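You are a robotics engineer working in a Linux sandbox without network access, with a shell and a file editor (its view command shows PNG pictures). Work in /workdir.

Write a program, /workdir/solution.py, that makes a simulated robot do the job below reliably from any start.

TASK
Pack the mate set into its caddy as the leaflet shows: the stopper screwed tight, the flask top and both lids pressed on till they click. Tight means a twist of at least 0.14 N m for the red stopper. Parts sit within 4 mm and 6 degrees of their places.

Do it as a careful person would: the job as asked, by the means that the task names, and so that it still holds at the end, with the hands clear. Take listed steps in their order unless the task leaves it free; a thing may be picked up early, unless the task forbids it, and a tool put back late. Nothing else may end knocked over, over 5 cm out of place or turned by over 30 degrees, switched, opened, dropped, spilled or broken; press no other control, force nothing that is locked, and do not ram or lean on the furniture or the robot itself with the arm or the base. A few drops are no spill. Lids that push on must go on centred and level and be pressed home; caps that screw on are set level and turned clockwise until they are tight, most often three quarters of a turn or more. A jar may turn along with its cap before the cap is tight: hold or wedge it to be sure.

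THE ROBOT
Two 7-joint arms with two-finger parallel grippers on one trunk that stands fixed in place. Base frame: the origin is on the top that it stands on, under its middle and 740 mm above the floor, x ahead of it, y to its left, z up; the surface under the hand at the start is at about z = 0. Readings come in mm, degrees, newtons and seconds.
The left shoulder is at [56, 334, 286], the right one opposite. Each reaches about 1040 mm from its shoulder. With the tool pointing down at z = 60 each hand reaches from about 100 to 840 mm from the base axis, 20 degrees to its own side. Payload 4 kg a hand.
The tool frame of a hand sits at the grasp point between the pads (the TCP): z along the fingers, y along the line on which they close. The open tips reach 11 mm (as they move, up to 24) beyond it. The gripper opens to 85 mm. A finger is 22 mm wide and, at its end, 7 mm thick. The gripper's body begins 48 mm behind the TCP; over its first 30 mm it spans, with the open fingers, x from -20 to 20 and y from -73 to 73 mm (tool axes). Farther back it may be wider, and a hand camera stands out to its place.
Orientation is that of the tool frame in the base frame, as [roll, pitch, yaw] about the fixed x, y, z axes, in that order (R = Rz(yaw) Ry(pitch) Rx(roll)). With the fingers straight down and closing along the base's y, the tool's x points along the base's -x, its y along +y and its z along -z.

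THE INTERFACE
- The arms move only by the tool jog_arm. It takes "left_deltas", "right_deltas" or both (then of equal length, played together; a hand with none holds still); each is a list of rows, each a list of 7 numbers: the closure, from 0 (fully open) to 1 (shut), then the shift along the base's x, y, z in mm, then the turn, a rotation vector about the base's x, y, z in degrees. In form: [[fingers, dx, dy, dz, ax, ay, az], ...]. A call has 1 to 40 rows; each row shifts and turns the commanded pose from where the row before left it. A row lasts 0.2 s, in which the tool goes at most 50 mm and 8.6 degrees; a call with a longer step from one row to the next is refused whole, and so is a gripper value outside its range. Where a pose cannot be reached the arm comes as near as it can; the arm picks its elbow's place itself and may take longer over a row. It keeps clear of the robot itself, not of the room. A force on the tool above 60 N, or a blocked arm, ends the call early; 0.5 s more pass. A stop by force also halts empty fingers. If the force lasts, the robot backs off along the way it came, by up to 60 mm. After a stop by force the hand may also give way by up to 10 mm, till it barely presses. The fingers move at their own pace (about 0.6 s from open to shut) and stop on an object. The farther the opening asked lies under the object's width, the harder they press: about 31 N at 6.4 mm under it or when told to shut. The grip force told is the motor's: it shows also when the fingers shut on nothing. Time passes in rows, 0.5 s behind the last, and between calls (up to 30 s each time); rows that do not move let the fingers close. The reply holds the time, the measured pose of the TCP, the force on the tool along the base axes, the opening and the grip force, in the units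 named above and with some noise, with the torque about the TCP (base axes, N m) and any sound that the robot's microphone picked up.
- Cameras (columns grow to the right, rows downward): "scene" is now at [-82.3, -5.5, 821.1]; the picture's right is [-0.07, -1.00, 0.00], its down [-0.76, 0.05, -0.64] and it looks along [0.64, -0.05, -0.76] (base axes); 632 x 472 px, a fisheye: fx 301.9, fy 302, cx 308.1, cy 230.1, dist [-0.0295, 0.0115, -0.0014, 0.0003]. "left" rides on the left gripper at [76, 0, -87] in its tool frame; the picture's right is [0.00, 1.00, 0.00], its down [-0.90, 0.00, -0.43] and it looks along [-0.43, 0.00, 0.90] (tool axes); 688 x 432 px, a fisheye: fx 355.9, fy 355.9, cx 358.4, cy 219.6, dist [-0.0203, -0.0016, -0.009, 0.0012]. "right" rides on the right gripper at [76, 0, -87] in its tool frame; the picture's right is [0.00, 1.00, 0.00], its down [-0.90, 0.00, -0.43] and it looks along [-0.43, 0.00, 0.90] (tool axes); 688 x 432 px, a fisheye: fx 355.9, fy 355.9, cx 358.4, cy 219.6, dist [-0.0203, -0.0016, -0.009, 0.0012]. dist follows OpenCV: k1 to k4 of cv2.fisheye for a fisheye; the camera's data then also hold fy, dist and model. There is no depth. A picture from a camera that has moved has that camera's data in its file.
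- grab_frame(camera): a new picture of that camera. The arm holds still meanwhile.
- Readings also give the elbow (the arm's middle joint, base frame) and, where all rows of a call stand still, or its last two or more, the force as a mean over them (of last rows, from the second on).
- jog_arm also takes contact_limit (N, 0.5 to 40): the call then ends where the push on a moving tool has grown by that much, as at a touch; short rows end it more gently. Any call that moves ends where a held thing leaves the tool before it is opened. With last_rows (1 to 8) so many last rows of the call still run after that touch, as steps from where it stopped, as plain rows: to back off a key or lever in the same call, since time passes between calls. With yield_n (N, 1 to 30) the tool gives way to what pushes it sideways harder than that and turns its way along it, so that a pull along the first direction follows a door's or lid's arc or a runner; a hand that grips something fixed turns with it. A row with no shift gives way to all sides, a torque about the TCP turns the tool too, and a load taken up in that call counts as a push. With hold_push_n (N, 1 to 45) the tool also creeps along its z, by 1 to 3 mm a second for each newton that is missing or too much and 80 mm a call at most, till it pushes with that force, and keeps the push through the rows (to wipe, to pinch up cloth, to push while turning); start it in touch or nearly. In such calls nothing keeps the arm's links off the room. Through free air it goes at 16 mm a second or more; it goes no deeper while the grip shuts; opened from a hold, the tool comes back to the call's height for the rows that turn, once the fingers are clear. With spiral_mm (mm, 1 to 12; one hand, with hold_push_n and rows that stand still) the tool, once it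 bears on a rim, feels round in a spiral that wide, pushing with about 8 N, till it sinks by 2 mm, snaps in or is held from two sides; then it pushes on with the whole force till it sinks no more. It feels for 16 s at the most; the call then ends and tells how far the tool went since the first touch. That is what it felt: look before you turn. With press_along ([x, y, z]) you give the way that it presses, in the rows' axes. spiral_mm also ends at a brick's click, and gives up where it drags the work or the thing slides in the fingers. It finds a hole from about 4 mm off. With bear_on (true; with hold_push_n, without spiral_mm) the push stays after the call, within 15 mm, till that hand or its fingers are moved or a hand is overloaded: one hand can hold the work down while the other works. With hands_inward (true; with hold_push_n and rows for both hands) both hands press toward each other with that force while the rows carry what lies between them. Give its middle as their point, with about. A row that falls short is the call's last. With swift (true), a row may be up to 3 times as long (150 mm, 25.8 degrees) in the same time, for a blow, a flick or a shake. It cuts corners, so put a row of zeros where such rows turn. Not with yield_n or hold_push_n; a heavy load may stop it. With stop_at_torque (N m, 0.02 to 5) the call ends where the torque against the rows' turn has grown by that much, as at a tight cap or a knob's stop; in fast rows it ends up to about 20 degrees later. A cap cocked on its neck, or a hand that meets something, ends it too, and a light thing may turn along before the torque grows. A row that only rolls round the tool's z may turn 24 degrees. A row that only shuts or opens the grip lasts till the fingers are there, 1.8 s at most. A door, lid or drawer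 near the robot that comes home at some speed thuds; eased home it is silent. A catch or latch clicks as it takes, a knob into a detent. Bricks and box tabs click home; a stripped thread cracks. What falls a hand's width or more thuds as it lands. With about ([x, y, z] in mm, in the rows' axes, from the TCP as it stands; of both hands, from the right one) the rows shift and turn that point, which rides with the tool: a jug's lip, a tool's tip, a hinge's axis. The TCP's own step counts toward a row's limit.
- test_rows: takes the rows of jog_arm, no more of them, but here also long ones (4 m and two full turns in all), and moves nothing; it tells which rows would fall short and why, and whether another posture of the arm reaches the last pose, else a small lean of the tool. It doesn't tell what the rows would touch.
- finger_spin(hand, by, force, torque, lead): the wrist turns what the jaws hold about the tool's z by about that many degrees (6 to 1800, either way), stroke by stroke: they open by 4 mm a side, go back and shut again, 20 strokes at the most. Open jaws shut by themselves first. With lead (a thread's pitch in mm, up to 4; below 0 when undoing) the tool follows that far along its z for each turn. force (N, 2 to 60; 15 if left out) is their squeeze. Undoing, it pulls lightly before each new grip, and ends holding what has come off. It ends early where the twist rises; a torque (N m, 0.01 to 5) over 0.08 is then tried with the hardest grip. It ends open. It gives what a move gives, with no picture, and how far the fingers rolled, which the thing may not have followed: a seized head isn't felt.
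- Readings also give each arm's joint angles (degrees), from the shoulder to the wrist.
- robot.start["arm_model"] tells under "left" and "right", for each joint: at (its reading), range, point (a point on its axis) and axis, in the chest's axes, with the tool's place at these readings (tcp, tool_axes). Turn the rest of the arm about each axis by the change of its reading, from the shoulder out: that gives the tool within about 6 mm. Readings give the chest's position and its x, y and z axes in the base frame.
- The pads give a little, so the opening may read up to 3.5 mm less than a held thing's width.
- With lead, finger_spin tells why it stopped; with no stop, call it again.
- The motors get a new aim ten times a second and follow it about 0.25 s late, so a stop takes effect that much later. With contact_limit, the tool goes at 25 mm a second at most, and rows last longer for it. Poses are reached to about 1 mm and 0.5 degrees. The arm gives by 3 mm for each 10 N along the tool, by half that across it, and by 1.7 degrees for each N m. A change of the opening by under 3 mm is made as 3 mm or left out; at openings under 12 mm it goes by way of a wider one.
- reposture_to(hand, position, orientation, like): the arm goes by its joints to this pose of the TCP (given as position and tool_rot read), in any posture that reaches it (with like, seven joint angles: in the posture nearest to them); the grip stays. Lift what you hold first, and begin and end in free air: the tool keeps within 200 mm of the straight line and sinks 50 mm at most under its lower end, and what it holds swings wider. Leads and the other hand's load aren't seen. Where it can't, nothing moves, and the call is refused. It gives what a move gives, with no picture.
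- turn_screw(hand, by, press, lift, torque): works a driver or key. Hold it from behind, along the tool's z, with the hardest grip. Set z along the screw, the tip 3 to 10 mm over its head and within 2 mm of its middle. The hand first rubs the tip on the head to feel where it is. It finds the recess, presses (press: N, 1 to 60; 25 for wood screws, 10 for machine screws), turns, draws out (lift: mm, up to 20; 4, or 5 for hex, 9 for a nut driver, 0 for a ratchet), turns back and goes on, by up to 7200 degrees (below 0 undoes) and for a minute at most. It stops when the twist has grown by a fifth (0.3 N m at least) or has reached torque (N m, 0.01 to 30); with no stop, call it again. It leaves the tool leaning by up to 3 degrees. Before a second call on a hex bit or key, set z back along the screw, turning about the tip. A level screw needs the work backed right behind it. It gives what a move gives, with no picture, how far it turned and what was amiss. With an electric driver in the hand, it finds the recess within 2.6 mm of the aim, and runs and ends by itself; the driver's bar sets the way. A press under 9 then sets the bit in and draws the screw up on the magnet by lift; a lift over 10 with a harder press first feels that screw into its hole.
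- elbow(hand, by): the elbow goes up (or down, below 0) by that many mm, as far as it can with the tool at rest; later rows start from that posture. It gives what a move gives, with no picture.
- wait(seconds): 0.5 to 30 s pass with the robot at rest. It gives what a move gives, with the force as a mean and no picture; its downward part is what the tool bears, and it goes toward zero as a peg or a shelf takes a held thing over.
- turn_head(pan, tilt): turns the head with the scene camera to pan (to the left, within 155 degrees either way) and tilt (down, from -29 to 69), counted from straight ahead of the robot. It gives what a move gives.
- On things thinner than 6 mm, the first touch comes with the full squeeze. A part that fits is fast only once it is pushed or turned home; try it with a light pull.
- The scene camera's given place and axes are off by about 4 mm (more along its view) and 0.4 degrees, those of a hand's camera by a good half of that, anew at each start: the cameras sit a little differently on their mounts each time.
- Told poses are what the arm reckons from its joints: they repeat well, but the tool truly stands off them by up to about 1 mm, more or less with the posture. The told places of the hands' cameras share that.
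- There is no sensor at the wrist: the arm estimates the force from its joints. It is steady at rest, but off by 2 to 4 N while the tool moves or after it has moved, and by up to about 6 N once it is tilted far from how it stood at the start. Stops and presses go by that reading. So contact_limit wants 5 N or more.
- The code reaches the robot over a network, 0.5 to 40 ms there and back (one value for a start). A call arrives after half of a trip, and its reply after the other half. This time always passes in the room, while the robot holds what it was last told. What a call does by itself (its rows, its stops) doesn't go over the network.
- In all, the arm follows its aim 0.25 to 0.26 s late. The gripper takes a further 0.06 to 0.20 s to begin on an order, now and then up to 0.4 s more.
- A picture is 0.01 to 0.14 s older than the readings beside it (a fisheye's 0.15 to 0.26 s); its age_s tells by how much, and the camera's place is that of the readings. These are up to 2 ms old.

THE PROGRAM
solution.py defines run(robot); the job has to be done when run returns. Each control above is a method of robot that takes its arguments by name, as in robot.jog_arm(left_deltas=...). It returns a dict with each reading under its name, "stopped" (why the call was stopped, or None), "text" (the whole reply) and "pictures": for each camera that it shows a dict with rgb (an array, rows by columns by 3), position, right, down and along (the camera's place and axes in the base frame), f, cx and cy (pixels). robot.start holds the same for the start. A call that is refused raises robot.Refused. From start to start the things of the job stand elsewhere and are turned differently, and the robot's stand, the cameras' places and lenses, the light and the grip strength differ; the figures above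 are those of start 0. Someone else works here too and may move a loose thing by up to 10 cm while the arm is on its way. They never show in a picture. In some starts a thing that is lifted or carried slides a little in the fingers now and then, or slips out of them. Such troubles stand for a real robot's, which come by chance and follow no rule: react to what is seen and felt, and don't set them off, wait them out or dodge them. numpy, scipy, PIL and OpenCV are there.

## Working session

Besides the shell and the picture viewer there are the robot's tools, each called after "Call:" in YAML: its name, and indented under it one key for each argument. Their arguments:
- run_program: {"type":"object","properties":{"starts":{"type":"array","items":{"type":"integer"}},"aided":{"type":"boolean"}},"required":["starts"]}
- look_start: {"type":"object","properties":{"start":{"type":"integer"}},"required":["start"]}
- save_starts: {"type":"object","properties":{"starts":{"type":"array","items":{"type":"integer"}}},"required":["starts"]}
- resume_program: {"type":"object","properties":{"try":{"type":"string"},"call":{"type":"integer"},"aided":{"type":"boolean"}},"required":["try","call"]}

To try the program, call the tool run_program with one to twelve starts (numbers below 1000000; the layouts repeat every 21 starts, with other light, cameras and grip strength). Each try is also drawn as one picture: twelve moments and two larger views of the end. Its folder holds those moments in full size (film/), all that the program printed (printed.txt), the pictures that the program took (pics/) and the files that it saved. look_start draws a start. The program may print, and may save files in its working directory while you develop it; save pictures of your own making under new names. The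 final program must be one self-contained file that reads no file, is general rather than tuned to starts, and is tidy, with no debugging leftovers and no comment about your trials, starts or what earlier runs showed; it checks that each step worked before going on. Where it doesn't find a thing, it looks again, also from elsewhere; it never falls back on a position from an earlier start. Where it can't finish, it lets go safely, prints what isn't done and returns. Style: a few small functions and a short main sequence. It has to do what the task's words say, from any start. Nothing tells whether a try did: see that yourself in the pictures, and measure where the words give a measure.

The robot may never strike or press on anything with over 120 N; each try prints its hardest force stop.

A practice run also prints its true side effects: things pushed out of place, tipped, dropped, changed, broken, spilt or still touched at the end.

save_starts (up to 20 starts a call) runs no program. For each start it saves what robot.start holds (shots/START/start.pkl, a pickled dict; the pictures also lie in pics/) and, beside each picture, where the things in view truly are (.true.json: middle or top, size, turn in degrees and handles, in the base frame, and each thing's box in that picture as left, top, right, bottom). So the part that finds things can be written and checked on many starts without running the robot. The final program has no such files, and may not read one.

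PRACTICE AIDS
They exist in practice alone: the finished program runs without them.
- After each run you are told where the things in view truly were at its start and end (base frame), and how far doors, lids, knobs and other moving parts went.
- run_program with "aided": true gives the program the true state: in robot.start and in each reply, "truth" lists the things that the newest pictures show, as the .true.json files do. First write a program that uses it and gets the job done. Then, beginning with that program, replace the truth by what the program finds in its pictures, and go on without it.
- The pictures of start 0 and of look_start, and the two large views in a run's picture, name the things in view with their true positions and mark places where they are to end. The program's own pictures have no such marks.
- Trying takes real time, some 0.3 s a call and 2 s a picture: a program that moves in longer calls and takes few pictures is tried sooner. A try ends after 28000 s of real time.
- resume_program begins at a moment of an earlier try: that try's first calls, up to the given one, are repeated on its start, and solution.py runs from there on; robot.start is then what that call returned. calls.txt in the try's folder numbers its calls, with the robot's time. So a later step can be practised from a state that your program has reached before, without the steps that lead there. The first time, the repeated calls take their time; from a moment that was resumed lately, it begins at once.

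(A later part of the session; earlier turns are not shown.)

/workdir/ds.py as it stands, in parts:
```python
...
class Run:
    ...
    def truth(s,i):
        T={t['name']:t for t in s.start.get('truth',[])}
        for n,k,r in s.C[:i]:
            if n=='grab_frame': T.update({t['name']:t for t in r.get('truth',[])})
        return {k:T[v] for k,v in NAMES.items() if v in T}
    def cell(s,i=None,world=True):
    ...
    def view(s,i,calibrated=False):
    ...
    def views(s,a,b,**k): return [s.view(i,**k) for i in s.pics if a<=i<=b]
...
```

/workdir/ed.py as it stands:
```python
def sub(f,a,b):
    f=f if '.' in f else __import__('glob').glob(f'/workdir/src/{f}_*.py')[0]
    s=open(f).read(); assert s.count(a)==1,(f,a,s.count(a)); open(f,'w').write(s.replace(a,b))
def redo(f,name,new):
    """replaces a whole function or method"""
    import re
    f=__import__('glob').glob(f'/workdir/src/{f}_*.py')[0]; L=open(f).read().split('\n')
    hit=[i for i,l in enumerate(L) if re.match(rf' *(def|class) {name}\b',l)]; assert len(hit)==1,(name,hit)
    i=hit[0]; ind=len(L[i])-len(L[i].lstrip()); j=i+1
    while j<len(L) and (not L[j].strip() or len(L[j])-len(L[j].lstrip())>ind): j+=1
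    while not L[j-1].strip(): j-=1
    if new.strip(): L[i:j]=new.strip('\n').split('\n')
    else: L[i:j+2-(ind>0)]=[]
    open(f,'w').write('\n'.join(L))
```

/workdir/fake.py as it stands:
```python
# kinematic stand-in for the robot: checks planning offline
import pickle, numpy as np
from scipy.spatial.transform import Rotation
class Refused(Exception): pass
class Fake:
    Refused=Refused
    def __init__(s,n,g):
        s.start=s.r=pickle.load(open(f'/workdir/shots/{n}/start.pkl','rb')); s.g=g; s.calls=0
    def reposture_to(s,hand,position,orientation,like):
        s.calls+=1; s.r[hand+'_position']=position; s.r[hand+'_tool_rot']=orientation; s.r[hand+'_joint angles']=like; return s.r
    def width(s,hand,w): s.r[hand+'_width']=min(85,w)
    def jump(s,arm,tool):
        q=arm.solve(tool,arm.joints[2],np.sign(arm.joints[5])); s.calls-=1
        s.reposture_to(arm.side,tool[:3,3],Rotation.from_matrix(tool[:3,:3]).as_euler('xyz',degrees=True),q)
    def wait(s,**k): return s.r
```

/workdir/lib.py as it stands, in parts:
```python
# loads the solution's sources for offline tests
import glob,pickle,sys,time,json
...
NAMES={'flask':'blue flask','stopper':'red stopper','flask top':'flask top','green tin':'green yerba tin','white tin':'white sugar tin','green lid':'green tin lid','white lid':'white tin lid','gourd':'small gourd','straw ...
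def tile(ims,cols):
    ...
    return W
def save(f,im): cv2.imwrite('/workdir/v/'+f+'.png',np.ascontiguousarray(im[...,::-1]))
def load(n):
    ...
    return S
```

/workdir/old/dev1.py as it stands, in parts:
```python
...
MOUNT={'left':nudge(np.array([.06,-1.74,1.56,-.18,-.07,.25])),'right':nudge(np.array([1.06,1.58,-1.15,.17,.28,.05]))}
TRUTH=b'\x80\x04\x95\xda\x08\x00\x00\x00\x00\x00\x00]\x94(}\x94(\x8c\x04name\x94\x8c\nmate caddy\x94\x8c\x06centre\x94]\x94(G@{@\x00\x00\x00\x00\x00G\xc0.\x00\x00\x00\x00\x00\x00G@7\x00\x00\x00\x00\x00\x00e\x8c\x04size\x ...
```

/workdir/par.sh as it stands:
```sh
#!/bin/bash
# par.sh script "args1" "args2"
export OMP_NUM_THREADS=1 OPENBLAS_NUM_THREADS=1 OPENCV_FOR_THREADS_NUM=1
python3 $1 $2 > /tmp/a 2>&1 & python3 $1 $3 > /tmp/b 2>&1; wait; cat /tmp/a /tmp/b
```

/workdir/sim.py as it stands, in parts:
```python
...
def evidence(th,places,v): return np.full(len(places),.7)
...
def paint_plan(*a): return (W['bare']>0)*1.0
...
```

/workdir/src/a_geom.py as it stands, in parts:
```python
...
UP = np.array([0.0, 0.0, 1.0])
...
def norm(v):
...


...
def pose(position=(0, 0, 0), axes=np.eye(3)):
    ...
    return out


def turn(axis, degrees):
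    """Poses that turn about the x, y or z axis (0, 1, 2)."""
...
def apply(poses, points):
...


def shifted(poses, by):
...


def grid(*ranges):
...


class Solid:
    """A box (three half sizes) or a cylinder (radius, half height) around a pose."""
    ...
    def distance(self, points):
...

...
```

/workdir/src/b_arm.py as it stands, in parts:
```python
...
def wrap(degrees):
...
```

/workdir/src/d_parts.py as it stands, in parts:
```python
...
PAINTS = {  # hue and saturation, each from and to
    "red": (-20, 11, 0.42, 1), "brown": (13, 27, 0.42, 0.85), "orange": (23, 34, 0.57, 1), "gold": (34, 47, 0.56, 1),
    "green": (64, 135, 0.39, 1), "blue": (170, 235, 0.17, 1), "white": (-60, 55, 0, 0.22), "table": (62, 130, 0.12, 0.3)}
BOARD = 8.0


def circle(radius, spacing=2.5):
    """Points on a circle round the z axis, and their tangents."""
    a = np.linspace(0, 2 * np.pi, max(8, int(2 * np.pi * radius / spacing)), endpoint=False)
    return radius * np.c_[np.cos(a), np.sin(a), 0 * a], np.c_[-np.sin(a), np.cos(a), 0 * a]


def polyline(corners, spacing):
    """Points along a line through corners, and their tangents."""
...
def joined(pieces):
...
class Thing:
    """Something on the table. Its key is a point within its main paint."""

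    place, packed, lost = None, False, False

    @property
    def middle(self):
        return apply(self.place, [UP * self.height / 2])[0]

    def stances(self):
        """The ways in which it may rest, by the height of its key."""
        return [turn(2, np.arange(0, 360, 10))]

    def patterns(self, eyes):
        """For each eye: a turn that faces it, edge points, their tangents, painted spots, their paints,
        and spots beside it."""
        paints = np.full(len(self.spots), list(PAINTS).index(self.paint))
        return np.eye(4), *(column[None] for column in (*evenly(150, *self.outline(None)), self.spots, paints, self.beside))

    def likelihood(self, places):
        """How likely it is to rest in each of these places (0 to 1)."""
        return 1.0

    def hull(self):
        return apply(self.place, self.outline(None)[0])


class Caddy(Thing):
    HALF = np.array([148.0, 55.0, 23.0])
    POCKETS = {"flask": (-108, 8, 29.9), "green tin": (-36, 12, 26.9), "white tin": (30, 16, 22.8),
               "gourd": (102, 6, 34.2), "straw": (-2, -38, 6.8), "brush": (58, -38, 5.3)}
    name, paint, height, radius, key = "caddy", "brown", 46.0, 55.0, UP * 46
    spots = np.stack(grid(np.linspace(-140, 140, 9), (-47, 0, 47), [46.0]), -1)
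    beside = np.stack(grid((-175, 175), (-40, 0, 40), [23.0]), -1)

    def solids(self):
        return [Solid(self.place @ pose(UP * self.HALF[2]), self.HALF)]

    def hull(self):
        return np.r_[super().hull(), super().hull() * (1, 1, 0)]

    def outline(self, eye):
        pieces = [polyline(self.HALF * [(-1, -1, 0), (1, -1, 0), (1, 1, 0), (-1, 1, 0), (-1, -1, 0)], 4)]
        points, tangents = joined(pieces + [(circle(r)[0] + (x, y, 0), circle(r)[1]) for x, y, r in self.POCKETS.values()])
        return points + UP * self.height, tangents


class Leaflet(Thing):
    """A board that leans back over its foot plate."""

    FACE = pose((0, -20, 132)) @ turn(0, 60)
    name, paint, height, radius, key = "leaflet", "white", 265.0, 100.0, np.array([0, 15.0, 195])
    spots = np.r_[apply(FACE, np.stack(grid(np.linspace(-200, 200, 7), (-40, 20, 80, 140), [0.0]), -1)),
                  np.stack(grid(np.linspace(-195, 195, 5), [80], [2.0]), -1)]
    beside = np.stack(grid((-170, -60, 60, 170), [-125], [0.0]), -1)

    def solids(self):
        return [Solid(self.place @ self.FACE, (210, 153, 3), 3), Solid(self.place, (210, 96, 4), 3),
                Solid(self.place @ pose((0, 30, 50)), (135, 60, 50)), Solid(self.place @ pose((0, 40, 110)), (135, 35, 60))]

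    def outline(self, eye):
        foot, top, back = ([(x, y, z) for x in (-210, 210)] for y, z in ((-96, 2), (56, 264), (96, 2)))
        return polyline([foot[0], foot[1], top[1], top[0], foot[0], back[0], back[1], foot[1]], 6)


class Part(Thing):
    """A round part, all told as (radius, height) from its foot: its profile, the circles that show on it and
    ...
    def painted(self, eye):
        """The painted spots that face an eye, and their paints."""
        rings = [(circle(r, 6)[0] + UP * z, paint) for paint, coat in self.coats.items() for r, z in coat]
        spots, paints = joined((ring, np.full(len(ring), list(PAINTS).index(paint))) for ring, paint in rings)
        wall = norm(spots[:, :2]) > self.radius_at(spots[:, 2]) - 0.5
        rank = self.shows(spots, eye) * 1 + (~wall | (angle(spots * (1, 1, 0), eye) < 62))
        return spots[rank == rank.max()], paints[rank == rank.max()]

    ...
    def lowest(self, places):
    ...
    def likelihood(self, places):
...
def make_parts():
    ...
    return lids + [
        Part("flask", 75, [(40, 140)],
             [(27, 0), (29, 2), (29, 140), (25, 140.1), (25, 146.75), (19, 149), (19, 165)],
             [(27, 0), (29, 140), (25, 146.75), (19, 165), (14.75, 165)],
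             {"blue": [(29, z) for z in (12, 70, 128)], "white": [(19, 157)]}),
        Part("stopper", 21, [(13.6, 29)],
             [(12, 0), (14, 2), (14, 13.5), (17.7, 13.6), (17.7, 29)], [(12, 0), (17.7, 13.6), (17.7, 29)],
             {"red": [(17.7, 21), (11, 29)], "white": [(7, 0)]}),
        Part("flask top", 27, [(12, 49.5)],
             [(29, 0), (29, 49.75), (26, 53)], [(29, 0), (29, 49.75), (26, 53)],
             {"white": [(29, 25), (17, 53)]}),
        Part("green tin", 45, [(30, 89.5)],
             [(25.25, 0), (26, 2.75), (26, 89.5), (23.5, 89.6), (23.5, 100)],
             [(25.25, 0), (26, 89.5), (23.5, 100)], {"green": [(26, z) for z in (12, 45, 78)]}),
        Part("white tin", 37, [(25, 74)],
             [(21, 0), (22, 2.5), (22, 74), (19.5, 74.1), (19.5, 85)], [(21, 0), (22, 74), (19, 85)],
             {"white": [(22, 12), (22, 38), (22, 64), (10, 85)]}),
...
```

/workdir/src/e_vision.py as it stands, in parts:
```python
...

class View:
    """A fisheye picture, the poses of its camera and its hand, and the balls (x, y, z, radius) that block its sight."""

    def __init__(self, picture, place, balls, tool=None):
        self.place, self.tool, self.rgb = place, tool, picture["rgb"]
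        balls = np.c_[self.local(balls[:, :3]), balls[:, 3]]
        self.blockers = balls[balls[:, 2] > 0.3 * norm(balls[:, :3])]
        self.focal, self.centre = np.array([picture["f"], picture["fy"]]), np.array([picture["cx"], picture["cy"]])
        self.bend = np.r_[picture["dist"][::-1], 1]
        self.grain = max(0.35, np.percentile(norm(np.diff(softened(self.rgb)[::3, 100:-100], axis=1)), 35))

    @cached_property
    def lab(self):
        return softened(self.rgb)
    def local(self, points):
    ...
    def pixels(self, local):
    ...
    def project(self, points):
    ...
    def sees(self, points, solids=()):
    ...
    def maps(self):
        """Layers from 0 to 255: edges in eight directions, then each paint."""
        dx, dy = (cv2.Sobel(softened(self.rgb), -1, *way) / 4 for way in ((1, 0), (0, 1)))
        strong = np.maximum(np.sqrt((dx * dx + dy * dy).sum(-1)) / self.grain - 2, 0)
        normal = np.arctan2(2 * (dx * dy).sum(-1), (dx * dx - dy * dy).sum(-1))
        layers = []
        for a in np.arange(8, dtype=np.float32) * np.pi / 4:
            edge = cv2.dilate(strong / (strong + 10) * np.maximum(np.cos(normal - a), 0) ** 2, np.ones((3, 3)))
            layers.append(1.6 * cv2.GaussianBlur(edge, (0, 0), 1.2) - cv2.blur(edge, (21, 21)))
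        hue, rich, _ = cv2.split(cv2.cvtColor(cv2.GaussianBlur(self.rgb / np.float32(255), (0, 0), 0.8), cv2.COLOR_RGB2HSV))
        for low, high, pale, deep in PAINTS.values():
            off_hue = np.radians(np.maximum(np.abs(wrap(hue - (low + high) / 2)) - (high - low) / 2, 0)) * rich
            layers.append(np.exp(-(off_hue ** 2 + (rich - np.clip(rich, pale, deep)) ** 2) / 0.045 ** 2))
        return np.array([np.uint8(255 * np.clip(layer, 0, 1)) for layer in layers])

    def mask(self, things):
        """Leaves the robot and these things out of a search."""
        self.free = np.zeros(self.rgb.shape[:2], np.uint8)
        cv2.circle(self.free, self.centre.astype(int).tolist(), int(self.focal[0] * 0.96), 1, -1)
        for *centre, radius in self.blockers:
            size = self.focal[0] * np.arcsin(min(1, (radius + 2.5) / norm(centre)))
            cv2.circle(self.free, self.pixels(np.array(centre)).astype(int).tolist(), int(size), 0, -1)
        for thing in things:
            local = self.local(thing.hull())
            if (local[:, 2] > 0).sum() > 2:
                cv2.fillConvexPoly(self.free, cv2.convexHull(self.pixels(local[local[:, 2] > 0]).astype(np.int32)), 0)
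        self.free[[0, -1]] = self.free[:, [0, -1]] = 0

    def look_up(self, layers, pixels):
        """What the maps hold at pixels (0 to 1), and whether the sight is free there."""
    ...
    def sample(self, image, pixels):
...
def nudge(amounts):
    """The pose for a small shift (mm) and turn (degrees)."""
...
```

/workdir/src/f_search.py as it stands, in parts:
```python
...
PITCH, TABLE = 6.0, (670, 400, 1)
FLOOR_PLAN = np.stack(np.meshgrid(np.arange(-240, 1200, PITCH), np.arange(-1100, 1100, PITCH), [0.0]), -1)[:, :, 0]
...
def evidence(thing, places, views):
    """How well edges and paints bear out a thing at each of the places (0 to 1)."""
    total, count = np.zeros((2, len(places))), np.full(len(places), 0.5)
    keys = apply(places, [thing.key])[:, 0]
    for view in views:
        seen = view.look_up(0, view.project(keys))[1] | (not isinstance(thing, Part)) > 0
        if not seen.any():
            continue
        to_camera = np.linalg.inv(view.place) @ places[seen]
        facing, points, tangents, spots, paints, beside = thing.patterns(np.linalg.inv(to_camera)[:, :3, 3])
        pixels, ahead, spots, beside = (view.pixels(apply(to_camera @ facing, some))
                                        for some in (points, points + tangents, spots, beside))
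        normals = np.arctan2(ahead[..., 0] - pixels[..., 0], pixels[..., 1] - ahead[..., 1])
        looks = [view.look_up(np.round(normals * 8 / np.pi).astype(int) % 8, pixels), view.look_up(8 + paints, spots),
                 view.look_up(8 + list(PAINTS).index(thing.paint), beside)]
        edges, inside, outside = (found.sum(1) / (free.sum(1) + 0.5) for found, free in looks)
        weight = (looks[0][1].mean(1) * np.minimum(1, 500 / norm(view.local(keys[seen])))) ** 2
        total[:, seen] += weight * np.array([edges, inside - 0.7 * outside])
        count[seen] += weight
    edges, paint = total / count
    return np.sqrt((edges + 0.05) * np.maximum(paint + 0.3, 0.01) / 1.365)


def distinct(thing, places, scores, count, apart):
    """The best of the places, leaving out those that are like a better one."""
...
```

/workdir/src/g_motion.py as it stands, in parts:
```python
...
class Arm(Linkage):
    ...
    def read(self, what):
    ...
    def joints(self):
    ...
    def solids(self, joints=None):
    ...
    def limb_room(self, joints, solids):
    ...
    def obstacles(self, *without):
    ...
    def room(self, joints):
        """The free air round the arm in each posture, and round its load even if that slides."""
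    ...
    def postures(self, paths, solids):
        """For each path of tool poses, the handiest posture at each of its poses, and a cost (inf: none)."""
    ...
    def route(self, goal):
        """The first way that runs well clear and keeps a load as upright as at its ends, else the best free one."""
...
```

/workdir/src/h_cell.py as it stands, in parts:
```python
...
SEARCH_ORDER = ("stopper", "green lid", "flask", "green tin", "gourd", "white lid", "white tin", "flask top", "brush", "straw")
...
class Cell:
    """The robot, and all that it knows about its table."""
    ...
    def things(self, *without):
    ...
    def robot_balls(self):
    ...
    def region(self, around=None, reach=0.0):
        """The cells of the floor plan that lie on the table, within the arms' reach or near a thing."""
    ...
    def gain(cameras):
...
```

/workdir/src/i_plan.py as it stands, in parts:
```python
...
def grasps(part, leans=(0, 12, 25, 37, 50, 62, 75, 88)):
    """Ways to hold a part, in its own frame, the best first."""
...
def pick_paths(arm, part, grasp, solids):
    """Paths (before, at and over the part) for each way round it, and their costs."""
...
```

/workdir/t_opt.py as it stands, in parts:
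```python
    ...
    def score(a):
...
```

View /workdir/v/a.png

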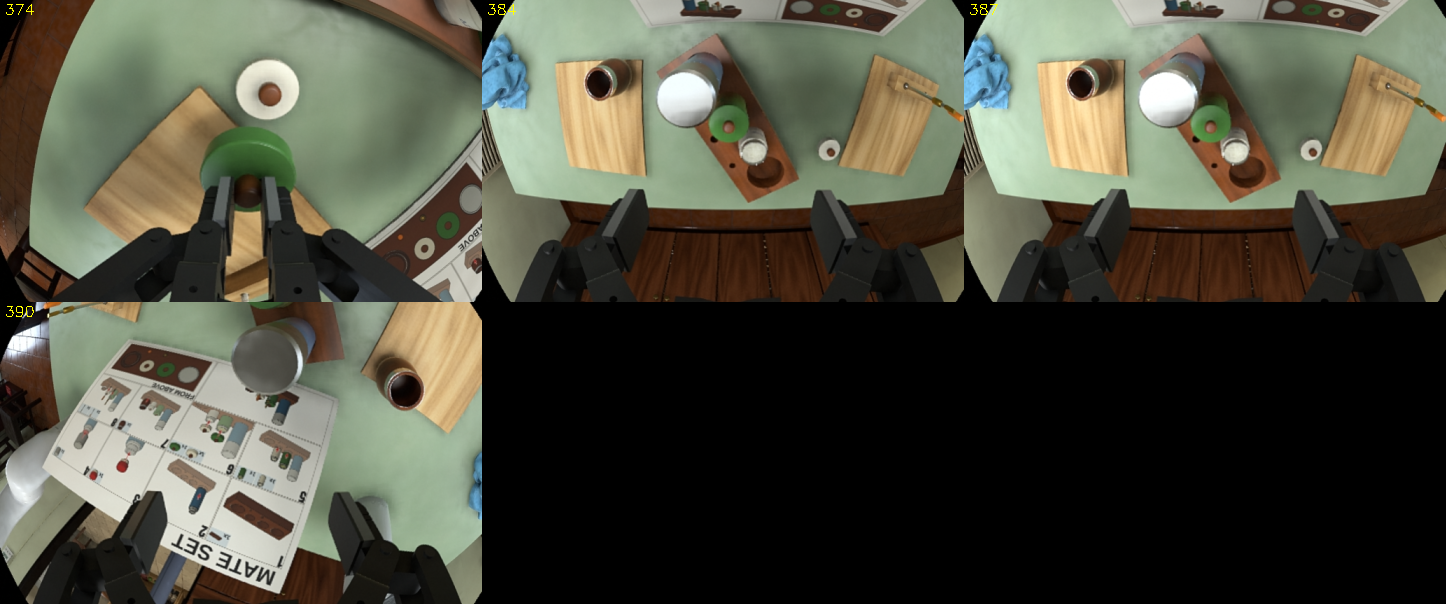

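```bash
cd /workdir && cat t_mkworld.py; ls old; cat old/util.py 2>/dev/null | head -30; cat truthtab.py; cat t_tab.py
```

```text
# runs the search on the saved surveys; stores the worlds for offline planning tests
from lib import *
from fake import Fake
def views_of(n):
    S=load(n); c=Cell(Fake(n,None)); V=[]
    for s in S:
        p=s['pic']; c.reply=s['reply']
        V.append(View(p,pose(p['position'],np.c_[p['right'],p['down'],p['along']]),c.robot_balls()))
    c.reply=c.robot.start
    return c,V,S[-1]['truth']
if __name__=='__main__':
  for n in map(int,sys.argv[1:]):
    c,V,T=views_of(n); c.table=find_table(V[6])
    for th in (c.leaflet,c.caddy,*(c.parts[k] for k in SEARCH_ORDER)):
        th.place=search(th,V,c.region(),c.things(th))[0][0]; t=T[NAMES[th.name]]
        if norm(th.middle-t['centre'])>15: print(n,th.name,'off'); th.place=pose(np.array(t['centre'])-UP*th.height/2)
        if t['tilt']<4 and isinstance(th,Part): th.place=pose(np.array(t['centre'])-UP*th.height/2)
    c.clutter=find_clutter(c,V)
    bare=cv2.distanceTransform(np.uint8(paint_plan('table', c.region(), 0, V) > 0.4), cv2.DIST_L2, 3) * PITCH
    pickle.dump(dict(bare=bare,table=c.table.place,clutter=[(s.place,s.half) for s in c.clutter],places={t.name:t.place for t in c.things()}),open(f'data/world_{n}.pkl','wb'))
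base0.py
c_motion.py
dev0.py
dev1.py
dev2.py
exp.sh
kin.py
look1.py
solution_020.py
src_a
t_col.py
t_geo.py
t_kin.py
t_leaf.py
t_leaf2.py
t_maps.py
t_pock.py
t_prof.py
t_search.py
t_table.py
util.py
import pickle
exec(open('/workdir/src/a_geom.py').read()+open('/workdir/src/b_arm.py').read())
np.set_printoptions(precision=1,suppress=True,linewidth=200)
def proj(p,X):
    d=X-p['position']; x,y,z=d@p['right'],d@p['down'],d@p['along']
    r=np.maximum(np.hypot(x,y),1e-9); t=np.arctan2(r,z); k=p['dist']
    s=t*(1+t*t*(k[0]+t*t*(k[1]+t*t*(k[2]+t*t*k[3]))))/r
    return np.stack([p['cx']+p['f']*s*x,p['cy']+p['fy']*s*y],-1)
def rect(p,o,u,v,ur,vr,sc=4,gr=10,gain=1):
    U,V=np.meshgrid(np.arange(ur[0],ur[1],1/sc),np.arange(vr[1],vr[0],-1/sc))
    uv=proj(p,o+U[...,None]*u+V[...,None]*v).astype(np.float32)
    im=cv2.remap(p['rgb'],uv[...,0],uv[...,1],cv2.INTER_CUBIC)
    im=(255*(im/255.)**(1/gain)).astype(np.uint8)
    if gr:
        for a in range(int(np.ceil(ur[0]/gr))*gr,ur[1],gr):
            x=int(round((a-ur[0])*sc)); im[::4,x]=(255,255,0); cv2.putText(im,str(a),(x,10),0,.33,(255,0,255))
        for b in range(int(np.floor(vr[1]/gr))*gr,vr[0],-gr):
            y=int(round((vr[1]-b)*sc)); im[y,::4]=(255,255,0); cv2.putText(im,str(b),(0,y),0,.33,(255,0,255))
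    return im
def tile(ims,cols):
    h=max(i.shape[0] for i in ims); w=max(i.shape[1] for i in ims)
    W=np.zeros((h*((len(ims)+cols-1)//cols),w*cols,3),np.uint8)
    for k,i in enumerate(ims): W[h*(k//cols):h*(k//cols)+i.shape[0],w*(k%cols):w*(k%cols)+i.shape[1]]=i
    return W
def save(f,im): cv2.imwrite('/workdir/v/'+f+'.png',np.ascontiguousarray(im[...,::-1]))
def toolpose(r,side): return pose(r[side+'_position'],Rotation.from_euler('xyz',r[side+'_tool_rot'],degrees=True).as_matrix())
exec(open('/workdir/src/d_parts.py').read()+open('/workdir/src/e_vision.py').read())
NAMES={'flask':'blue flask','stopper':'red stopper','flask top':'flask top','green tin':'green yerba tin','white tin':'white sugar tin','green lid':'green tin lid','white lid':'white tin lid','gourd':'small gourd','straw':'metal straw','brush':'straw brush','caddy':'mate caddy'}
def mkview(s,mount=np.eye(4)):
    p=s['pic']; side=s['cam']; R=Rotation.from_matrix(np.c_[p['right'],p['down'],p['along']]).as_matrix()
import json,pickle,sys
for i in map(int,sys.argv[1:]):
    s=pickle.load(open(f'shots/{i}/start.pkl','rb'))
    T={}
    for c in ['left','right','scene']:
        for t in json.load(open(f'shots/{i}/pics/000_{c}.true.json'))['things']: T[t['name']]=t
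    print('---',i,s.get('head pan, tilt'))
    o=[]
    for n,t in sorted(T.items()):
        if 'size' in t: o.append(f"{n}:{','.join(str(int(x)) for x in t['centre'])}" + (f" y{int(t['yaw'])}" if t['size'][0]>100 else '') + (f" T{t['tilt']}" if t['tilt']>4 else ''))
        else: o.append(str(t))
    print(' | '.join(o))
from util import *
for n in range(16):
    S=pickle.load(open(f'data/survey_{n}.pkl','rb')); T=S[-1]['truth']
    o=[]
    for k,t in sorted(T.items()):
        k=k.replace('green ','g').replace('white ','w').replace('mate ','').replace(' ','')
        o.append(f"{k}:{','.join(str(int(x)) for x in t['centre'])}"+((f" y{int(t['yaw'])}" if t['size'][0]>100 else '')+(f" T{t['tilt']}" if t['tilt']>4 else '') if 'size' in t else ''))
    print(n,' '.join(o))
```

```bash
cd /workdir && cat > t_col.py <<'EOF'
exec(open('ds.py').read().split('if __name__')[0])
from fake import Fake
def old_set(n):
    S=load(n); c=Cell(Fake(n,None)); V=[]
    for s in S:
        p=s['pic']; c.reply=s['reply']; v=View(p,pose(p['position'],np.c_[p['right'],p['down'],p['along']]),c.robot_balls()); v.side=s['cam']; V.append(v)
    W=pickle.load(open(f'data/world_{n}.pkl','rb')); c.table=Solid(W['table'],TABLE); c.bare=W['bare']; c.clutter=[Solid(p,h) for p,h in W['clutter']]
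    for t in (c.leaflet,c.caddy,*c.parts.values()): t.place=W['places'][t.name]
    return c,V,S[-1]['truth']
out={}
def add(c,v,T,tag):
    cells=FLOOR_PLAN[c.bare>25][::3]; v.mask(c.things()); px=v.project(cells); ok=(v.look_up(0,px)[1]>0)&(v.local(cells)[:,2]>0)
    if ok.sum()<100: return
    col=v.sample(v.rgb,px[ok]).astype(float); good=col.max(1)<252
    if good.sum()<40: return
    tint=np.median(col[good]/col[good][:,1:2],0); gain=np.array([.935,1,.79])/tint; level=np.median(col[:,1])
    def put(name,pts,solids):
        pts=pts[v.sees(pts,solids)]
        if len(pts)<2: return
        c0=v.sample(v.rgb,v.project(pts)).astype(np.float32); x=c0*gain.astype(np.float32)
        x=np.where(c0.min(1,keepdims=True)>245,c0,x)
        h=cv2.cvtColor(x[None]/255,cv2.COLOR_RGB2HSV)[0]; h[:,2]*=255/level; out.setdefault(name,[]).append(h)
    for p in c.parts.values():
        if norm(v.local(p.middle))>600: continue
        eye=apply(np.linalg.inv(p.place),[v.place[:3,3]])[0]; spots,paints=p.painted(eye)
        for k in set(paints):
            s=spots[paints==k]
            if p.name=='flask top':
                put('flask top/top',apply(p.place,s[s[:,2]>50]),c.solids(p)); s=s[s[:,2]<50]
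            put(p.name+'/'+list(PAINTS)[k],apply(p.place,s),c.solids(p))
    g=np.stack(grid(np.linspace(-30,30,5),np.linspace(-30,30,5),[0]),-1)
    if 'sky-blue t-shirt' in T: put('shirt',g+np.array(T['sky-blue t-shirt']['centre'])*(1,1,.8),[s for t in c.things() for s in t.solids()])
    for b in ('flask board','tin board'):
        if b in T: put('board',g*2+np.array(T[b]['centre'])*(1,1,0)+UP*8,[s for t in c.things() for s in t.solids()])
    put('caddy',apply(c.caddy.place,c.caddy.spots[np.abs(c.caddy.spots[:,1])>40]),c.solids(c.caddy)); put('leaflet',apply(c.leaflet.place,c.leaflet.spots),c.solids(c.leaflet))
    put('table',cells[ok][::20]+UP*3,[])
for n in range(16):
    c,V,T=old_set(n)
    for v in V: add(c,v,T,n)
print('name: hue 5/25/50/75/95 | sat | value rel. table')
for k,h in sorted(out.items()):
    h=np.vstack(h); ref={'red':0}.get(k.split('/')[-1],60 if 'white' in k or 'top' in k or k=='leaflet' else 120); hue=wrap(h[:,0]-ref)+ref; P=(5,25,50,75,95)
    print(f'{k:18s}{len(h):6d}',np.percentile(hue,P).round().astype(int),np.percentile(h[:,1],P).round(2).tolist().__repr__().replace(',','') if 0 else ' '.join(f'{x:.2f}' for x in np.percentile(h[:,1],P)),'|',' '.join(f'{x:.2f}' for x in np.percentile(h[:,2],P)))
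EOF
python3 t_col.py
```

```text
name: hue 5/25/50/75/95 | sat | value rel. table
board               2917 [32 33 34 38 55] 0.26 0.42 0.47 0.50 0.53 | 0.88 1.09 1.20 1.29 1.42
brush/orange         299 [26 27 30 33 45] 0.32 0.47 0.65 0.78 0.87 | 0.91 1.07 1.17 1.32 1.49
caddy               1459 [19 20 21 22 28] 0.35 0.52 0.61 0.67 0.71 | 0.65 0.77 0.85 0.93 1.05
flask top/top        754 [-60  36  40  45 144] 0.00 0.03 0.13 0.20 0.28 | 0.56 0.77 1.00 1.24 1.46
flask top/white      195 [33 34 37 60 79] 0.26 0.30 0.46 0.52 0.56 | 0.55 0.66 0.78 0.89 0.96
flask/blue          1275 [ 31  35 147 199 205] 0.08 0.18 0.31 0.42 0.49 | 0.39 0.54 0.69 0.84 1.04
flask/white          227 [31 38 42 54 72] 0.02 0.11 0.16 0.23 0.34 | 0.46 0.60 0.70 0.93 1.26
gourd/brown         1551 [20 22 25 31 53] 0.26 0.49 0.60 0.68 0.74 | 0.41 0.54 0.65 0.79 1.01
green lid/brown      336 [20 21 22 24 31] 0.45 0.58 0.64 0.68 0.71 | 0.61 0.74 0.79 0.86 0.96
green lid/green      265 [ 66  87  96  98 100] 0.35 0.52 0.55 0.58 0.64 | 0.36 0.49 0.60 0.75 0.88
green tin/green     1406 [37 52 77 89 98] 0.25 0.40 0.51 0.55 0.59 | 0.41 0.57 0.70 0.82 1.01
leaflet             1367 [26 36 41 49 83] 0.02 0.09 0.14 0.17 0.35 | 0.61 1.01 1.18 1.31 1.43
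shirt               1128 [197 200 201 202 204] 0.38 0.43 0.45 0.47 0.51 | 0.55 0.86 1.06 1.19 1.34
stopper/red          577 [ 4  5  6  8 15] 0.45 0.62 0.71 0.78 0.83 | 0.65 0.99 1.16 1.29 1.41
stopper/white         54 [36 41 44 53 58] 0.06 0.17 0.23 0.27 0.32 | 0.42 0.74 0.91 1.05 1.18
straw/gold           412 [33 35 39 42 75] 0.20 0.45 0.61 0.75 0.87 | 0.60 0.73 0.85 1.02 1.24
table              12059 [73 77 79 80 83] 0.17 0.20 0.21 0.22 0.24 | 0.80 0.94 1.00 1.05 1.17
white lid/brown      387 [20 21 22 23 28] 0.36 0.51 0.60 0.64 0.68 | 0.68 0.79 0.86 0.94 1.09
white lid/white      215 [32 35 43 49 73] 0.03 0.15 0.20 0.24 0.46 | 0.70 0.94 1.12 1.28 1.52
white tin/white      701 [  0  38  43  55 150] 0.00 0.07 0.15 0.20 0.35 | 0.75 1.05 1.21 1.36 1.53
```

```bash
cd /workdir && cat > t_a.py <<'EOF'
exec(open('ds.py').read().split('if __name__')[0])
R=Run('020_start2')
for i,side,kind in ((285,0,(50,180)),(306,1,(62,180)),(329,0,(37,180))):
    c=R.cell(i); arm=c.arms[side]; part=c.parts['white tin']
    T=R.truth(i)
    g=next(g for g in grasps(part) if g.kind[1:]==kind)
    paths,costs=pick_paths(arm,part,g,arm.obstacles(part)); usable=np.flatnonzero(np.isfinite(costs)); joints,effort=arm.postures(paths[usable],arm.obstacles()); total=costs[usable]+effort
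    print(arm.side,'here',arm.joints.round(),'room',arm.room(arm.joints[None]),len(usable),part.place[:3,2]*10)
    for b in np.argsort(total)[:3]:
        if np.isfinite(total[b]):
            q=joints[b,0]; print('  goal',q.round(),paths[usable[b],0,:3,3],f'cost {total[b]:.1f} room',arm.room(q[None]),'limb',arm.limb_room(q[None],arm.obstacles()))
            print('   plain',arm.room(np.linspace(arm.joints,q,14)).round()); w=arm.route(q); print('   route',None if w is None else w.round())
EOF
python3 t_a.py
```

```text
left here [ 62.  16.  -2. 134.  -8.  50. 107.] room [47.8] 2 [-10.    0.7  -0.2]
  goal [ 140.   37.    0.  131.   22.   55. -151.] [ 21.2 172.8  88.3] cost 6.8 room [35.9] limb [45.6]
   plain [ 48.  52.  40.  32.   5. -25. -51. -65. -53. -26.  -7.  10.  27.  36.]
   route [[  62.   16.   -2.  134.   -8.   50.  107.]
 [  62.    3.   -2.  124.   -7.   73.  104.]
 [  73.  -57.   -6.  100.   -7.   44.  113.]
 [  98.  -56.   -6.  100.   -6.   45.   27.]
 [ 124.  -55.   -6.  100.   -5.   45.  -59.]
 [ 150.  -55.   -6.  100.   -4.   45. -145.]
 [ 140.   21.    0.  126.   19.   74. -143.]
 [ 140.   37.    0.  131.   22.   55. -151.]]
right here [ 74.  31.   0. 106. -30.  37. -96.] room [26.1] 2 [-10.    0.7  -0.2]
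  goal [  83.   59.  -50.   80.   64.   88. -149.] [ 37.1 189.1 101.2] cost 4.0 room [10.2] limb [4.2]
   plain [ 26.  32.  29.  10.  -3. -11. -13. -12.  -6.   5.  12.  11.  11.  10.]
   route None
left here [ 27.  22.   1. 127. -16.  65. -75.] room [32.3] 3 [-10.    0.7  -0.2]
  goal [ 149.   49.    0.  124.   22.   62. -158.] [  8.1 177.5  74.1] cost 6.6 room [20.5] limb [14.5]
   plain [ 32.  16.   2.   1.  20.  32.  25. -30. -83. -72. -48. -15.  20.  21.]
   route [[  27.   22.    1.  127.  -16.   65.  -75.]
 [  27.   10.    1.  118.  -15.   85.  -81.]
 [  37.  -56.   -6.   99.   -9.   46.  -69.]
 [  67.  -56.   -6.   99.   -7.   46.  -90.]
 [  98.  -55.   -6.   99.   -6.   46. -111.]
 [ 128.  -54.   -6.   99.   -5.   46. -131.]
 [ 159.  -53.   -6.   99.   -4.   46. -152.]
 [ 149.   33.    0.  123.   20.   78. -152.]
 [ 149.   49.    0.  124.   22.   62. -158.]]
```

```bash
cd /workdir && cp -r src old/src_020 && cat > /tmp/e1.py <<'EOF'
from ed import *
sub('e','''class View:
    """A fisheye picture, the poses of its camera and its hand, and the balls (x, y, z, radius) that block its sight."""

    def __init__(self, picture, place, balls, tool=None):
        self.place, self.tool, self.rgb = place, tool, picture["rgb"]
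''','''class Balance:
    """Learns a camera's colour cast from the commonest colour on the table."""

    CASTS = np.stack(np.meshgrid(*[np.linspace(-0.3, 0.3, 61)] * 2, indexing="ij"), -1)
    ODDS = np.exp(-(CASTS @ (1, -1) / 0.24) ** 2 - (CASTS @ (1, 1) / 0.12) ** 2)

    def __init__(self):
        self.counts = self.ODDS.copy()

    def gains(self, view, spots):
        """Takes in what a view shows at spots on the table, and gives the gains for red, green and blue."""
        spots = spots[view.sees(spots + UP * 3)]
        colours = view.sample(view.rgb, view.project(spots)) if len(spots) else np.zeros((0, 3))
        colours = colours[(colours.min(1) > 40) & (colours.max(1) < 250)] / TABLE_COLOUR
        self.counts += np.histogram2d(*np.log(colours[:, ::2] / colours[:, 1:2]).T, 61, [(-0.305, 0.305)] * 2)[0]
        red, blue = self.CASTS.reshape(-1, 2)[np.argmax(cv2.GaussianBlur(self.counts, (0, 0), 1.5) * self.ODDS)]
        return np.exp(np.float32([-red, 0, -blue]))


class View:
    """A fisheye picture, the poses of its camera and its hand, and the balls (x, y, z, radius) that block its sight."""

    def __init__(self, picture, place, balls, tool=None):
        self.place, self.tool, self.rgb, self.gains = place, tool, picture["rgb"], np.ones(3, np.float32)
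''')
sub('e','''        hue, rich, _ = cv2.split(cv2.cvtColor(cv2.GaussianBlur(self.rgb / np.float32(255), (0, 0), 0.8), cv2.COLOR_RGB2HSV))
''','''        colours = np.minimum(self.rgb * self.gains / self.gains.min() / 255, 1)
        hue, rich, _ = cv2.split(cv2.cvtColor(cv2.GaussianBlur(colours, (0, 0), 0.8), cv2.COLOR_RGB2HSV))
''')
sub('d','''BOARD = 8.0
''','''TABLE_COLOUR = np.array([0.935, 1, 0.79])
BOARD = 8.0
''')
EOF
python3 /tmp/e1.py && cat > bench.py <<'EOF'
# survey data sets: 0..15 (old pattern) and recorded runs; yields cell (true places), views, truth
exec(open('/workdir/ds.py').read().split('if __name__')[0])
from fake import Fake
RING=FLOOR_PLAN[(norm(FLOOR_PLAN-(330,0,0))<330)][::9]
def balance(c,V,B=None):
    B=B or {k:Balance() for k in('left','right','scene')}
    for v in V: v.gains=B[v.side].gains(v,RING if v.side=='scene' else FLOOR_PLAN[c.region()][::9])
    return B
def dataset(n):
    if n.isdigit():
        S=load(n); c=Cell(Fake(n,None)); V=[]
        for s in S:
            p=s['pic']; c.reply=s['reply']; v=View(p,pose(p['position'],np.c_[p['right'],p['down'],p['along']]),c.robot_balls()); v.side=s['cam']; V.append(v)
        W=pickle.load(open(f'data/world_{n}.pkl','rb')); c.table=Solid(W['table'],TABLE); c.bare=W['bare']; c.clutter=[Solid(p,h) for p,h in W['clutter']]
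        for t in (c.leaflet,c.caddy,*c.parts.values()): t.place=W['places'][t.name]
        T=S[-1]['truth']; T={k:T[v] for k,v in NAMES.items()}; V.sort(key=lambda v:v.side!='scene')
    else:
        R=Run(n); c=R.cell(); V=R.views(0,R.surveyed); T=R.truth(R.surveyed)
    balance(c,V); return c,V,T
SETS=[str(n) for n in range(16)]+sorted(os.listdir('/workdir/keep'))
EOF
cat > t_a.py <<'EOF'
exec(open('bench.py').read())
np.set_printoptions(precision=2)
for n in SETS:
    c,V,T=dataset(n); print(n,*[f"{s[0]} "+' '.join(sorted({f'{0.935/v.gains[0]:.2f}/{0.79/v.gains[2]:.2f}' for v in V if v.side==s})) for s in('scene','left','right')],sep=' | ')
EOF
python3 t_a.py
```

```text
0 | s 0.96/0.78 | l 0.92/0.78 0.92/0.79 0.93/0.79 | r 0.94/0.77 0.94/0.78
1 | s 0.95/0.74 | l 0.92/0.80 0.93/0.81 | r 0.95/0.77 0.96/0.77 0.96/0.78
2 | s 0.95/0.84 | l 0.97/0.81 | r 0.95/0.81 0.96/0.81
3 | s 0.94/0.76 | l 0.90/0.78 0.91/0.78 0.91/0.79 | r 0.89/0.79 0.90/0.78 0.90/0.79
4 | s 0.90/0.80 | l 0.92/0.80 0.92/0.81 | r 0.87/0.81 0.87/0.83
5 | s 0.91/0.81 | l 0.92/0.80 0.93/0.80 0.93/0.81 | r 0.92/0.77 0.92/0.78 0.93/0.79
6 | s 0.93/0.78 | l 0.94/0.77 0.94/0.78 0.94/0.79 | r 0.94/0.77
7 | s 0.94/0.75 | l 0.93/0.79 0.94/0.79 | r 0.91/0.77
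8 | s 0.93/0.78 | l 0.94/0.77 0.94/0.78 0.94/0.79 | r 0.98/0.76 0.98/0.77
9 | s 0.92/0.80 | l 1.03/0.71 1.03/0.72 | r 0.88/0.79 0.89/0.79
10 | s 0.96/0.79 | l 0.93/0.81 0.94/0.82 | r 0.95/0.77 0.96/0.77 0.97/0.78
11 | s 0.94/0.80 | l 0.92/0.77 0.92/0.78 | r 0.92/0.79
12 | s 0.90/0.81 | l 0.88/0.82 0.89/0.83 | r 0.92/0.80 0.92/0.81
13 | s 0.93/0.77 | l 0.93/0.79 | r 0.91/0.78
14 | s 0.94/0.77 | l 0.94/0.77 0.95/0.77 0.95/0.78 | r 0.93/0.77 0.94/0.77
15 | s 0.94/0.77 | l 0.93/0.77 | r 0.91/0.77 0.91/0.78
020_start0 | s 0.96/0.78 | l 0.94/0.79 0.95/0.78 | r 0.96/0.78
020_start1 | s 0.95/0.74 | l 0.91/0.77 | r 0.95/0.76 0.96/0.76 0.96/0.77
020_start13 | s 0.93/0.77 | l 0.93/0.78 0.93/0.79 0.93/0.80 | r 
020_start15 | s 0.94/0.77 | l 0.93/0.76 0.93/0.77 | r 0.91/0.77
020_start2 | s 0.95/0.84 | l 0.97/0.81 | r 0.95/0.81 0.96/0.81
020_start3 | s 0.94/0.76 | l 0.90/0.77 | r 0.90/0.78 0.93/0.78 0.94/0.77 0.94/0.78
020_start4 | s 0.90/0.79 | l 0.91/0.78 0.92/0.79 | r 0.87/0.82 0.87/0.83 0.87/0.84
020_start9 | s 0.92/0.80 | l 1.05/0.71 | r 0.89/0.79 0.90/0.79
```

```bash
cd /workdir && cat > /tmp/e2.py <<'EOF'
from ed import *
sub('d','''    place, packed, lost = None, False, False
''','''    place, lost, packed, fast, plain = None, False, False, False, False
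''')
sub('d','''    """Something on the table. Its key is a point within its main paint."""''','''    """Something on the table. Its key is a point within its main paint; a plain one shows no other paint."""''')
redo('d','Caddy','''class Caddy(Thing):
    HALF = np.array([148.0, 55.0, 23.0])
    POCKETS = {"flask": (-108, 8, 29.9), "green tin": (-36, 12, 26.9), "white tin": (30, 16, 22.8),
               "gourd": (102, 6, 34.2), "straw": (-2, -38, 6.8), "brush": (58, -38, 5.3)}
    name, paint, height, radius, key, plain = "caddy", "brown", 46.0, 55.0, UP * 46, True
    spots = np.stack(grid(np.linspace(-140, 140, 9), (-47, 0, 47), [46.0]), -1)
    beside = np.stack(grid((-175, 175), (-40, 0, 40), [23.0]), -1)

    def solids(self):
        return [Solid(self.place @ pose(UP * self.HALF[2]), self.HALF)]

    def hull(self):
        return np.r_[super().hull(), super().hull() * (1, 1, 0)]

    def outline(self, eye):
        pieces = [polyline(self.HALF * [(-1, -1, 0), (1, -1, 0), (1, 1, 0), (-1, 1, 0), (-1, -1, 0)], 4)]
        pieces += [(circle(r)[0] + (x, y, 0), circle(r)[1]) for x, y, r in self.POCKETS.values()]
        points, tangents = joined(pieces)
        return points + UP * self.height, tangents


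class Cloth(Thing):
    """A heap of cloth, known by the cells of the floor plan that it covers low down and high up."""

    name, paint, plain, place = "cloth", "blue", True, pose()

    def __init__(self, low, high):
        self.low, self.boxes = low, []
        for cells, top, fringe in ((low, 45, 8), (high, 115, 28)):
            if len(cells) > 100:
                middle, size, heading = cv2.minAreaRect(np.float32(cells[:, :2]))
                self.boxes.append(Solid(pose((*middle, 0)) @ turn(2, heading), (*(np.array(size) / 2 - fringe), top)))

    def solids(self):
        return self.boxes

    def hull(self):
        return np.r_[self.low, self.low + UP * 40]
''')
s=open('src/d_parts.py').read()
s=s.replace('''    def likelihood(self, places):
        """How likely it is to rest in each of these places (0 to 1)."""
        return 1.0

''','''    def likelihood(self, places, under):
        """How likely it is to rest in each of these places (0 to 1), with things up to so high under it."""
        return 1.0

''').replace('''    def likelihood(self, places):
        afloat = np.maximum(np.abs(self.lowest(places) - BOARD / 2) - BOARD / 2 - 1, 0)
''','''    def likelihood(self, places, under):
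        afloat = np.maximum(np.abs(self.lowest(places) - under / 2) - under / 2 - 1, 0)
''').replace('Part("flask top", 27,','Part("flask top", 53,')
open('src/d_parts.py','w').write(s)
sub('e','''        for thing in things:
            local = self.local(thing.hull())
            if (local[:, 2] > 0).sum() > 2:
                cv2.fillConvexPoly(self.free, cv2.convexHull(self.pixels(local[local[:, 2] > 0]).astype(np.int32)), 0)
''','''        for thing in things:
            local, cover = self.local(thing.hull()), np.zeros_like(self.free)
            if (local[:, 2] > 0).sum() > 2:
                cv2.fillConvexPoly(cover, cv2.convexHull(self.pixels(local[local[:, 2] > 0]).astype(np.int32)), 1)
            painted = not thing.plain or cv2.dilate(self.maps[layer(thing.paint)], np.ones((5, 5))) > 100
            self.free[(cover > 0) & painted] = 0
''')
sub('d','''def circle(radius''','''def layer(paint):
    """The number of a paint's layer in a view's maps."""
    return 8 + list(PAINTS).index(paint)


def circle(radius''')
sub('d','np.full(len(self.spots), list(PAINTS).index(self.paint))','np.full(len(self.spots), layer(self.paint))')
sub('d','np.full(len(ring), list(PAINTS).index(paint))','np.full(len(ring), layer(paint))')
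sub('f','view.look_up(8 + paints, spots)','view.look_up(paints, spots)')
sub('f','view.look_up(8 + list(PAINTS).index(thing.paint), beside)','view.look_up(layer(thing.paint), beside)')
redo('f','paint_plan','''def paint_plan(paint, region, heights, views):
    """For each cell in a region of the floor plan, the share of the views that show a paint so high over it."""
    points, plan = (FLOOR_PLAN + np.multiply.outer(heights, UP))[region], np.zeros(region.shape)
    total, count = 0.0, 0.4
    for view in views:
        share, free = view.look_up(layer(paint), view.project(points))
        weight = free * np.minimum(1, 500 / norm(view.local(points))) ** 2
        total, count = total + share * weight, count + weight
    plan[region] = total / count
    return plan


def cells_at(points):
    """The columns and rows of the floor plan under points."""
    cells = np.round((points - FLOOR_PLAN[0, 0])[..., :2] / PITCH).astype(np.int32)
    return np.clip(cells, 0, np.array(FLOOR_PLAN.shape[1::-1]) - 1)


def relief(things):
    """For each cell of the floor plan, the top of what a part could rest on there."""
    tops = np.full(FLOOR_PLAN.shape[:2], BOARD)
    hulls = [thing.hull() for thing in things if thing.plain or thing.packed]
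    for hull in sorted(hulls, key=lambda hull: hull[:, 2].max()):
        cv2.fillConvexPoly(tops, cv2.convexHull(cells_at(hull)), hull[:, 2].max())
    return tops


def find_cloth(region, views):
    """The cloth is the one blue patch that is wider than the flask."""
    for view in views:
        view.mask([])
    low, high = (np.uint8(paint_plan("blue", region, height, views) > 0.45) for height in (10, 65))
    core = cv2.morphologyEx(cv2.medianBlur(low, 3), cv2.MORPH_OPEN, cv2.getStructuringElement(cv2.MORPH_ELLIPSE, (15, 15)))
    near = cv2.dilate(core, np.ones((11, 11)))
    return Cloth(FLOOR_PLAN[(low & near) > 0], FLOOR_PLAN[(high & near) > 0])
''')
redo('f','search','''def score(thing, places, views, tops):
    """The evidence for places, weighed by how likely it is that the thing rests there."""
    columns, rows = cells_at(apply(places, [UP * thing.height / 2])[:, 0]).T
    found = np.concatenate([evidence(thing, some, views) for some in np.array_split(places, 1 + len(places) // 1500)])
    return found * thing.likelihood(places, cv2.dilate(tops, np.ones((9, 9)))[rows, columns])


def search(thing, views, region, known):
    """The likeliest places of a thing over a region of the floor plan, with their scores, the best first."""
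    dice, guesses, tops = np.random.default_rng(0), [], relief(known if isinstance(thing, Part) else [])
    for view in views:
        view.mask(known)
    for stances in thing.stances():
        keys, stride = apply(stances, [thing.key])[:, 0], 1 + int(thing.radius / 40)
        plan = paint_plan(thing.paint, region, keys[0, 2] + tops - BOARD, views)
        plan = cv2.GaussianBlur(plan, (0, 0), thing.radius / PITCH / 2.5)[::stride, ::stride].ravel()
        cells = (FLOOR_PLAN + np.multiply.outer(tops - BOARD, UP))[::stride, ::stride].reshape(-1, 3)
        best = np.argsort(-plan)[:min(5000 // len(stances), 1500, 1 + (plan > 0.35 * plan.max()).sum())]
        guesses.append(shifted(stances, cells[best, None] - keys * (1, 1, 0)).reshape(-1, 4, 4))
    places = np.concatenate(guesses)
    places, scores = distinct(thing, places, score(thing, places, views, tops), 24, max(10, thing.radius / 2))
    stir = np.array([3, 3, 2.5, *[min(6, 400 / thing.height)] * 3] if isinstance(thing, Part) else [8, 8, 0, 0, 0, 3])
    for size in (1.5, 1.5, 1, 1, 0.7, 0.7, 0.5, 0.3):
        pivots = pose(apply(places, [thing.key]))
        tries = pivots @ nudge(dice.normal(0, size, (len(places), 14, 6)) * stir) @ np.linalg.inv(pivots) @ places[:, None]
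        tries[:, 0] = places
        scores = score(thing, tries.reshape(-1, 4, 4), views, tops).reshape(len(places), -1)
        places, scores = tries[np.arange(len(places)), scores.argmax(1)], scores.max(1)
    return distinct(thing, places, scores, 4, max(25, thing.radius))
''')
EOF
python3 /tmp/e2.py && cat > t_surv.py <<'EOF'
exec(open('bench.py').read())
part,nparts=int(sys.argv[1]),int(sys.argv[2]); only=sys.argv[3:]
for n in (only or SETS)[part::nparts]:
    c,V,T=dataset(n); t0=time.process_time()
    for t in c.things(): t.place=None
    cloth=find_cloth(c.table.distance(FLOOR_PLAN)<0,V); o=[]
    for th in (c.leaflet,c.caddy,*(c.parts[k] for k in SEARCH_ORDER)):
        P,S=search(th,V,c.region(),c.things(th)+[cloth]); d=norm(apply(P,[UP*th.height/2])[:,0]-T[th.name]['centre']); ok=d<max(18,th.radius*.3)
        tr=S[ok].max(initial=0); fa=S[d>45].max(initial=0); th.place=P[ok.argmax()]
        if tr<fa+.1 or not ok[0] or tr<.45: o.append(f"{th.name} {tr:.2f}/{fa:.2f}"+('' if ok[0] else f' WRONG {d[0]:.0f}'))
    print(n[-7:],'cloth',*[b.half[:2].round().astype(int) for b in cloth.boxes],'|',', '.join(o),f'{time.process_time()-t0:.0f}s',flush=True)
EOF
./par.sh t_surv.py "0 2" "1 2"
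```

```text
0 cloth [ 73 112] [46 72] | gourd 0.44/0.41 11s
Traceback (most recent call last):
  File "/workdir/t_surv.py", line 8, in <module>
    P,S=search(th,V,c.region(),c.things(th)+[cloth]); d=norm(apply(P,[UP*th.height/2])[:,0]-T[th.name]['centre']); ok=d<max(18,th.radius*.3)
        ~~~~~~^^^^^^^^^^^^^^^^^^^^^^^^^^^^^^^^^^^^^^
  File "/workdir/src/f_search.py", line 102, in search
    dice, guesses, tops = np.random.default_rng(0), [], relief(known if isinstance(thing, Part) else [])
                                                        ~~~~~~^^^^^^^^^^^^^^^^^^^^^^^^^^^^^^^^^^^^^^^^^^
  File "/workdir/src/f_search.py", line 31, in relief
    for hull in sorted(hulls, key=lambda hull: hull[:, 2].max()):
                ~~~~~~^^^^^^^^^^^^^^^^^^^^^^^^^^^^^^^^^^^^^^^^^^
  File "/workdir/src/f_search.py", line 31, in <lambda>
    for hull in sorted(hulls, key=lambda hull: hull[:, 2].max()):
                                               ~~~~~~~~~~~~~~^^
ValueError: zero-size array to reduction operation maximum which has no identity
1 cloth [106  90] [76 58] | straw 0.51/0.47 10s
3 cloth [102  89] [70 59] | leaflet 0.00/0.38 WRONG 165, flask top 0.53/0.45, straw 0.51/0.48 10s
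5 cloth [112  82] [55 74] |  10s
7 cloth [109  82] [54 82] | leaflet 0.48/0.42, straw 0.49/0.40 10s
Traceback (most recent call last):
  File "/workdir/t_surv.py", line 8, in <module>
    P,S=search(th,V,c.region(),c.things(th)+[cloth]); d=norm(apply(P,[UP*th.height/2])[:,0]-T[th.name]['centre']); ok=d<max(18,th.radius*.3)
        ~~~~~~^^^^^^^^^^^^^^^^^^^^^^^^^^^^^^^^^^^^^^
  File "/workdir/src/f_search.py", line 102, in search
    dice, guesses, tops = np.random.default_rng(0), [], relief(known if isinstance(thing, Part) else [])
                                                        ~~~~~~^^^^^^^^^^^^^^^^^^^^^^^^^^^^^^^^^^^^^^^^^^
  File "/workdir/src/f_search.py", line 31, in relief
    for hull in sorted(hulls, key=lambda hull: hull[:, 2].max()):
                ~~~~~~^^^^^^^^^^^^^^^^^^^^^^^^^^^^^^^^^^^^^^^^^^
  File "/workdir/src/f_search.py", line 31, in <lambda>
    for hull in sorted(hulls, key=lambda hull: hull[:, 2].max()):
                                               ~~~~~~~~~~~~~~^^
ValueError: zero-size array to reduction operation maximum which has no identity
```

```bash
cd /workdir && cat > t_a.py <<'EOF'
exec(open('bench.py').read())
ims=[]
for n in SETS:
    c,V,T=dataset(n)
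    for v in V: v.mask([])
    reg=c.table.distance(FLOOR_PLAN)<0; im=np.uint8(255*np.dstack([paint_plan('white',reg,195,V),paint_plan('table',reg,0,V)*.5,paint_plan('blue',reg,10,V)])).transpose(1,0,2)[::-1,::-1].copy()
    cv2.putText(im,n[-7:],(2,12),0,.4,(255,255,0)); ims.append(im[10:200,10:-10])
save('a',tile(ims,4))
EOF
python3 t_a.py
```

```text
(no output)
```

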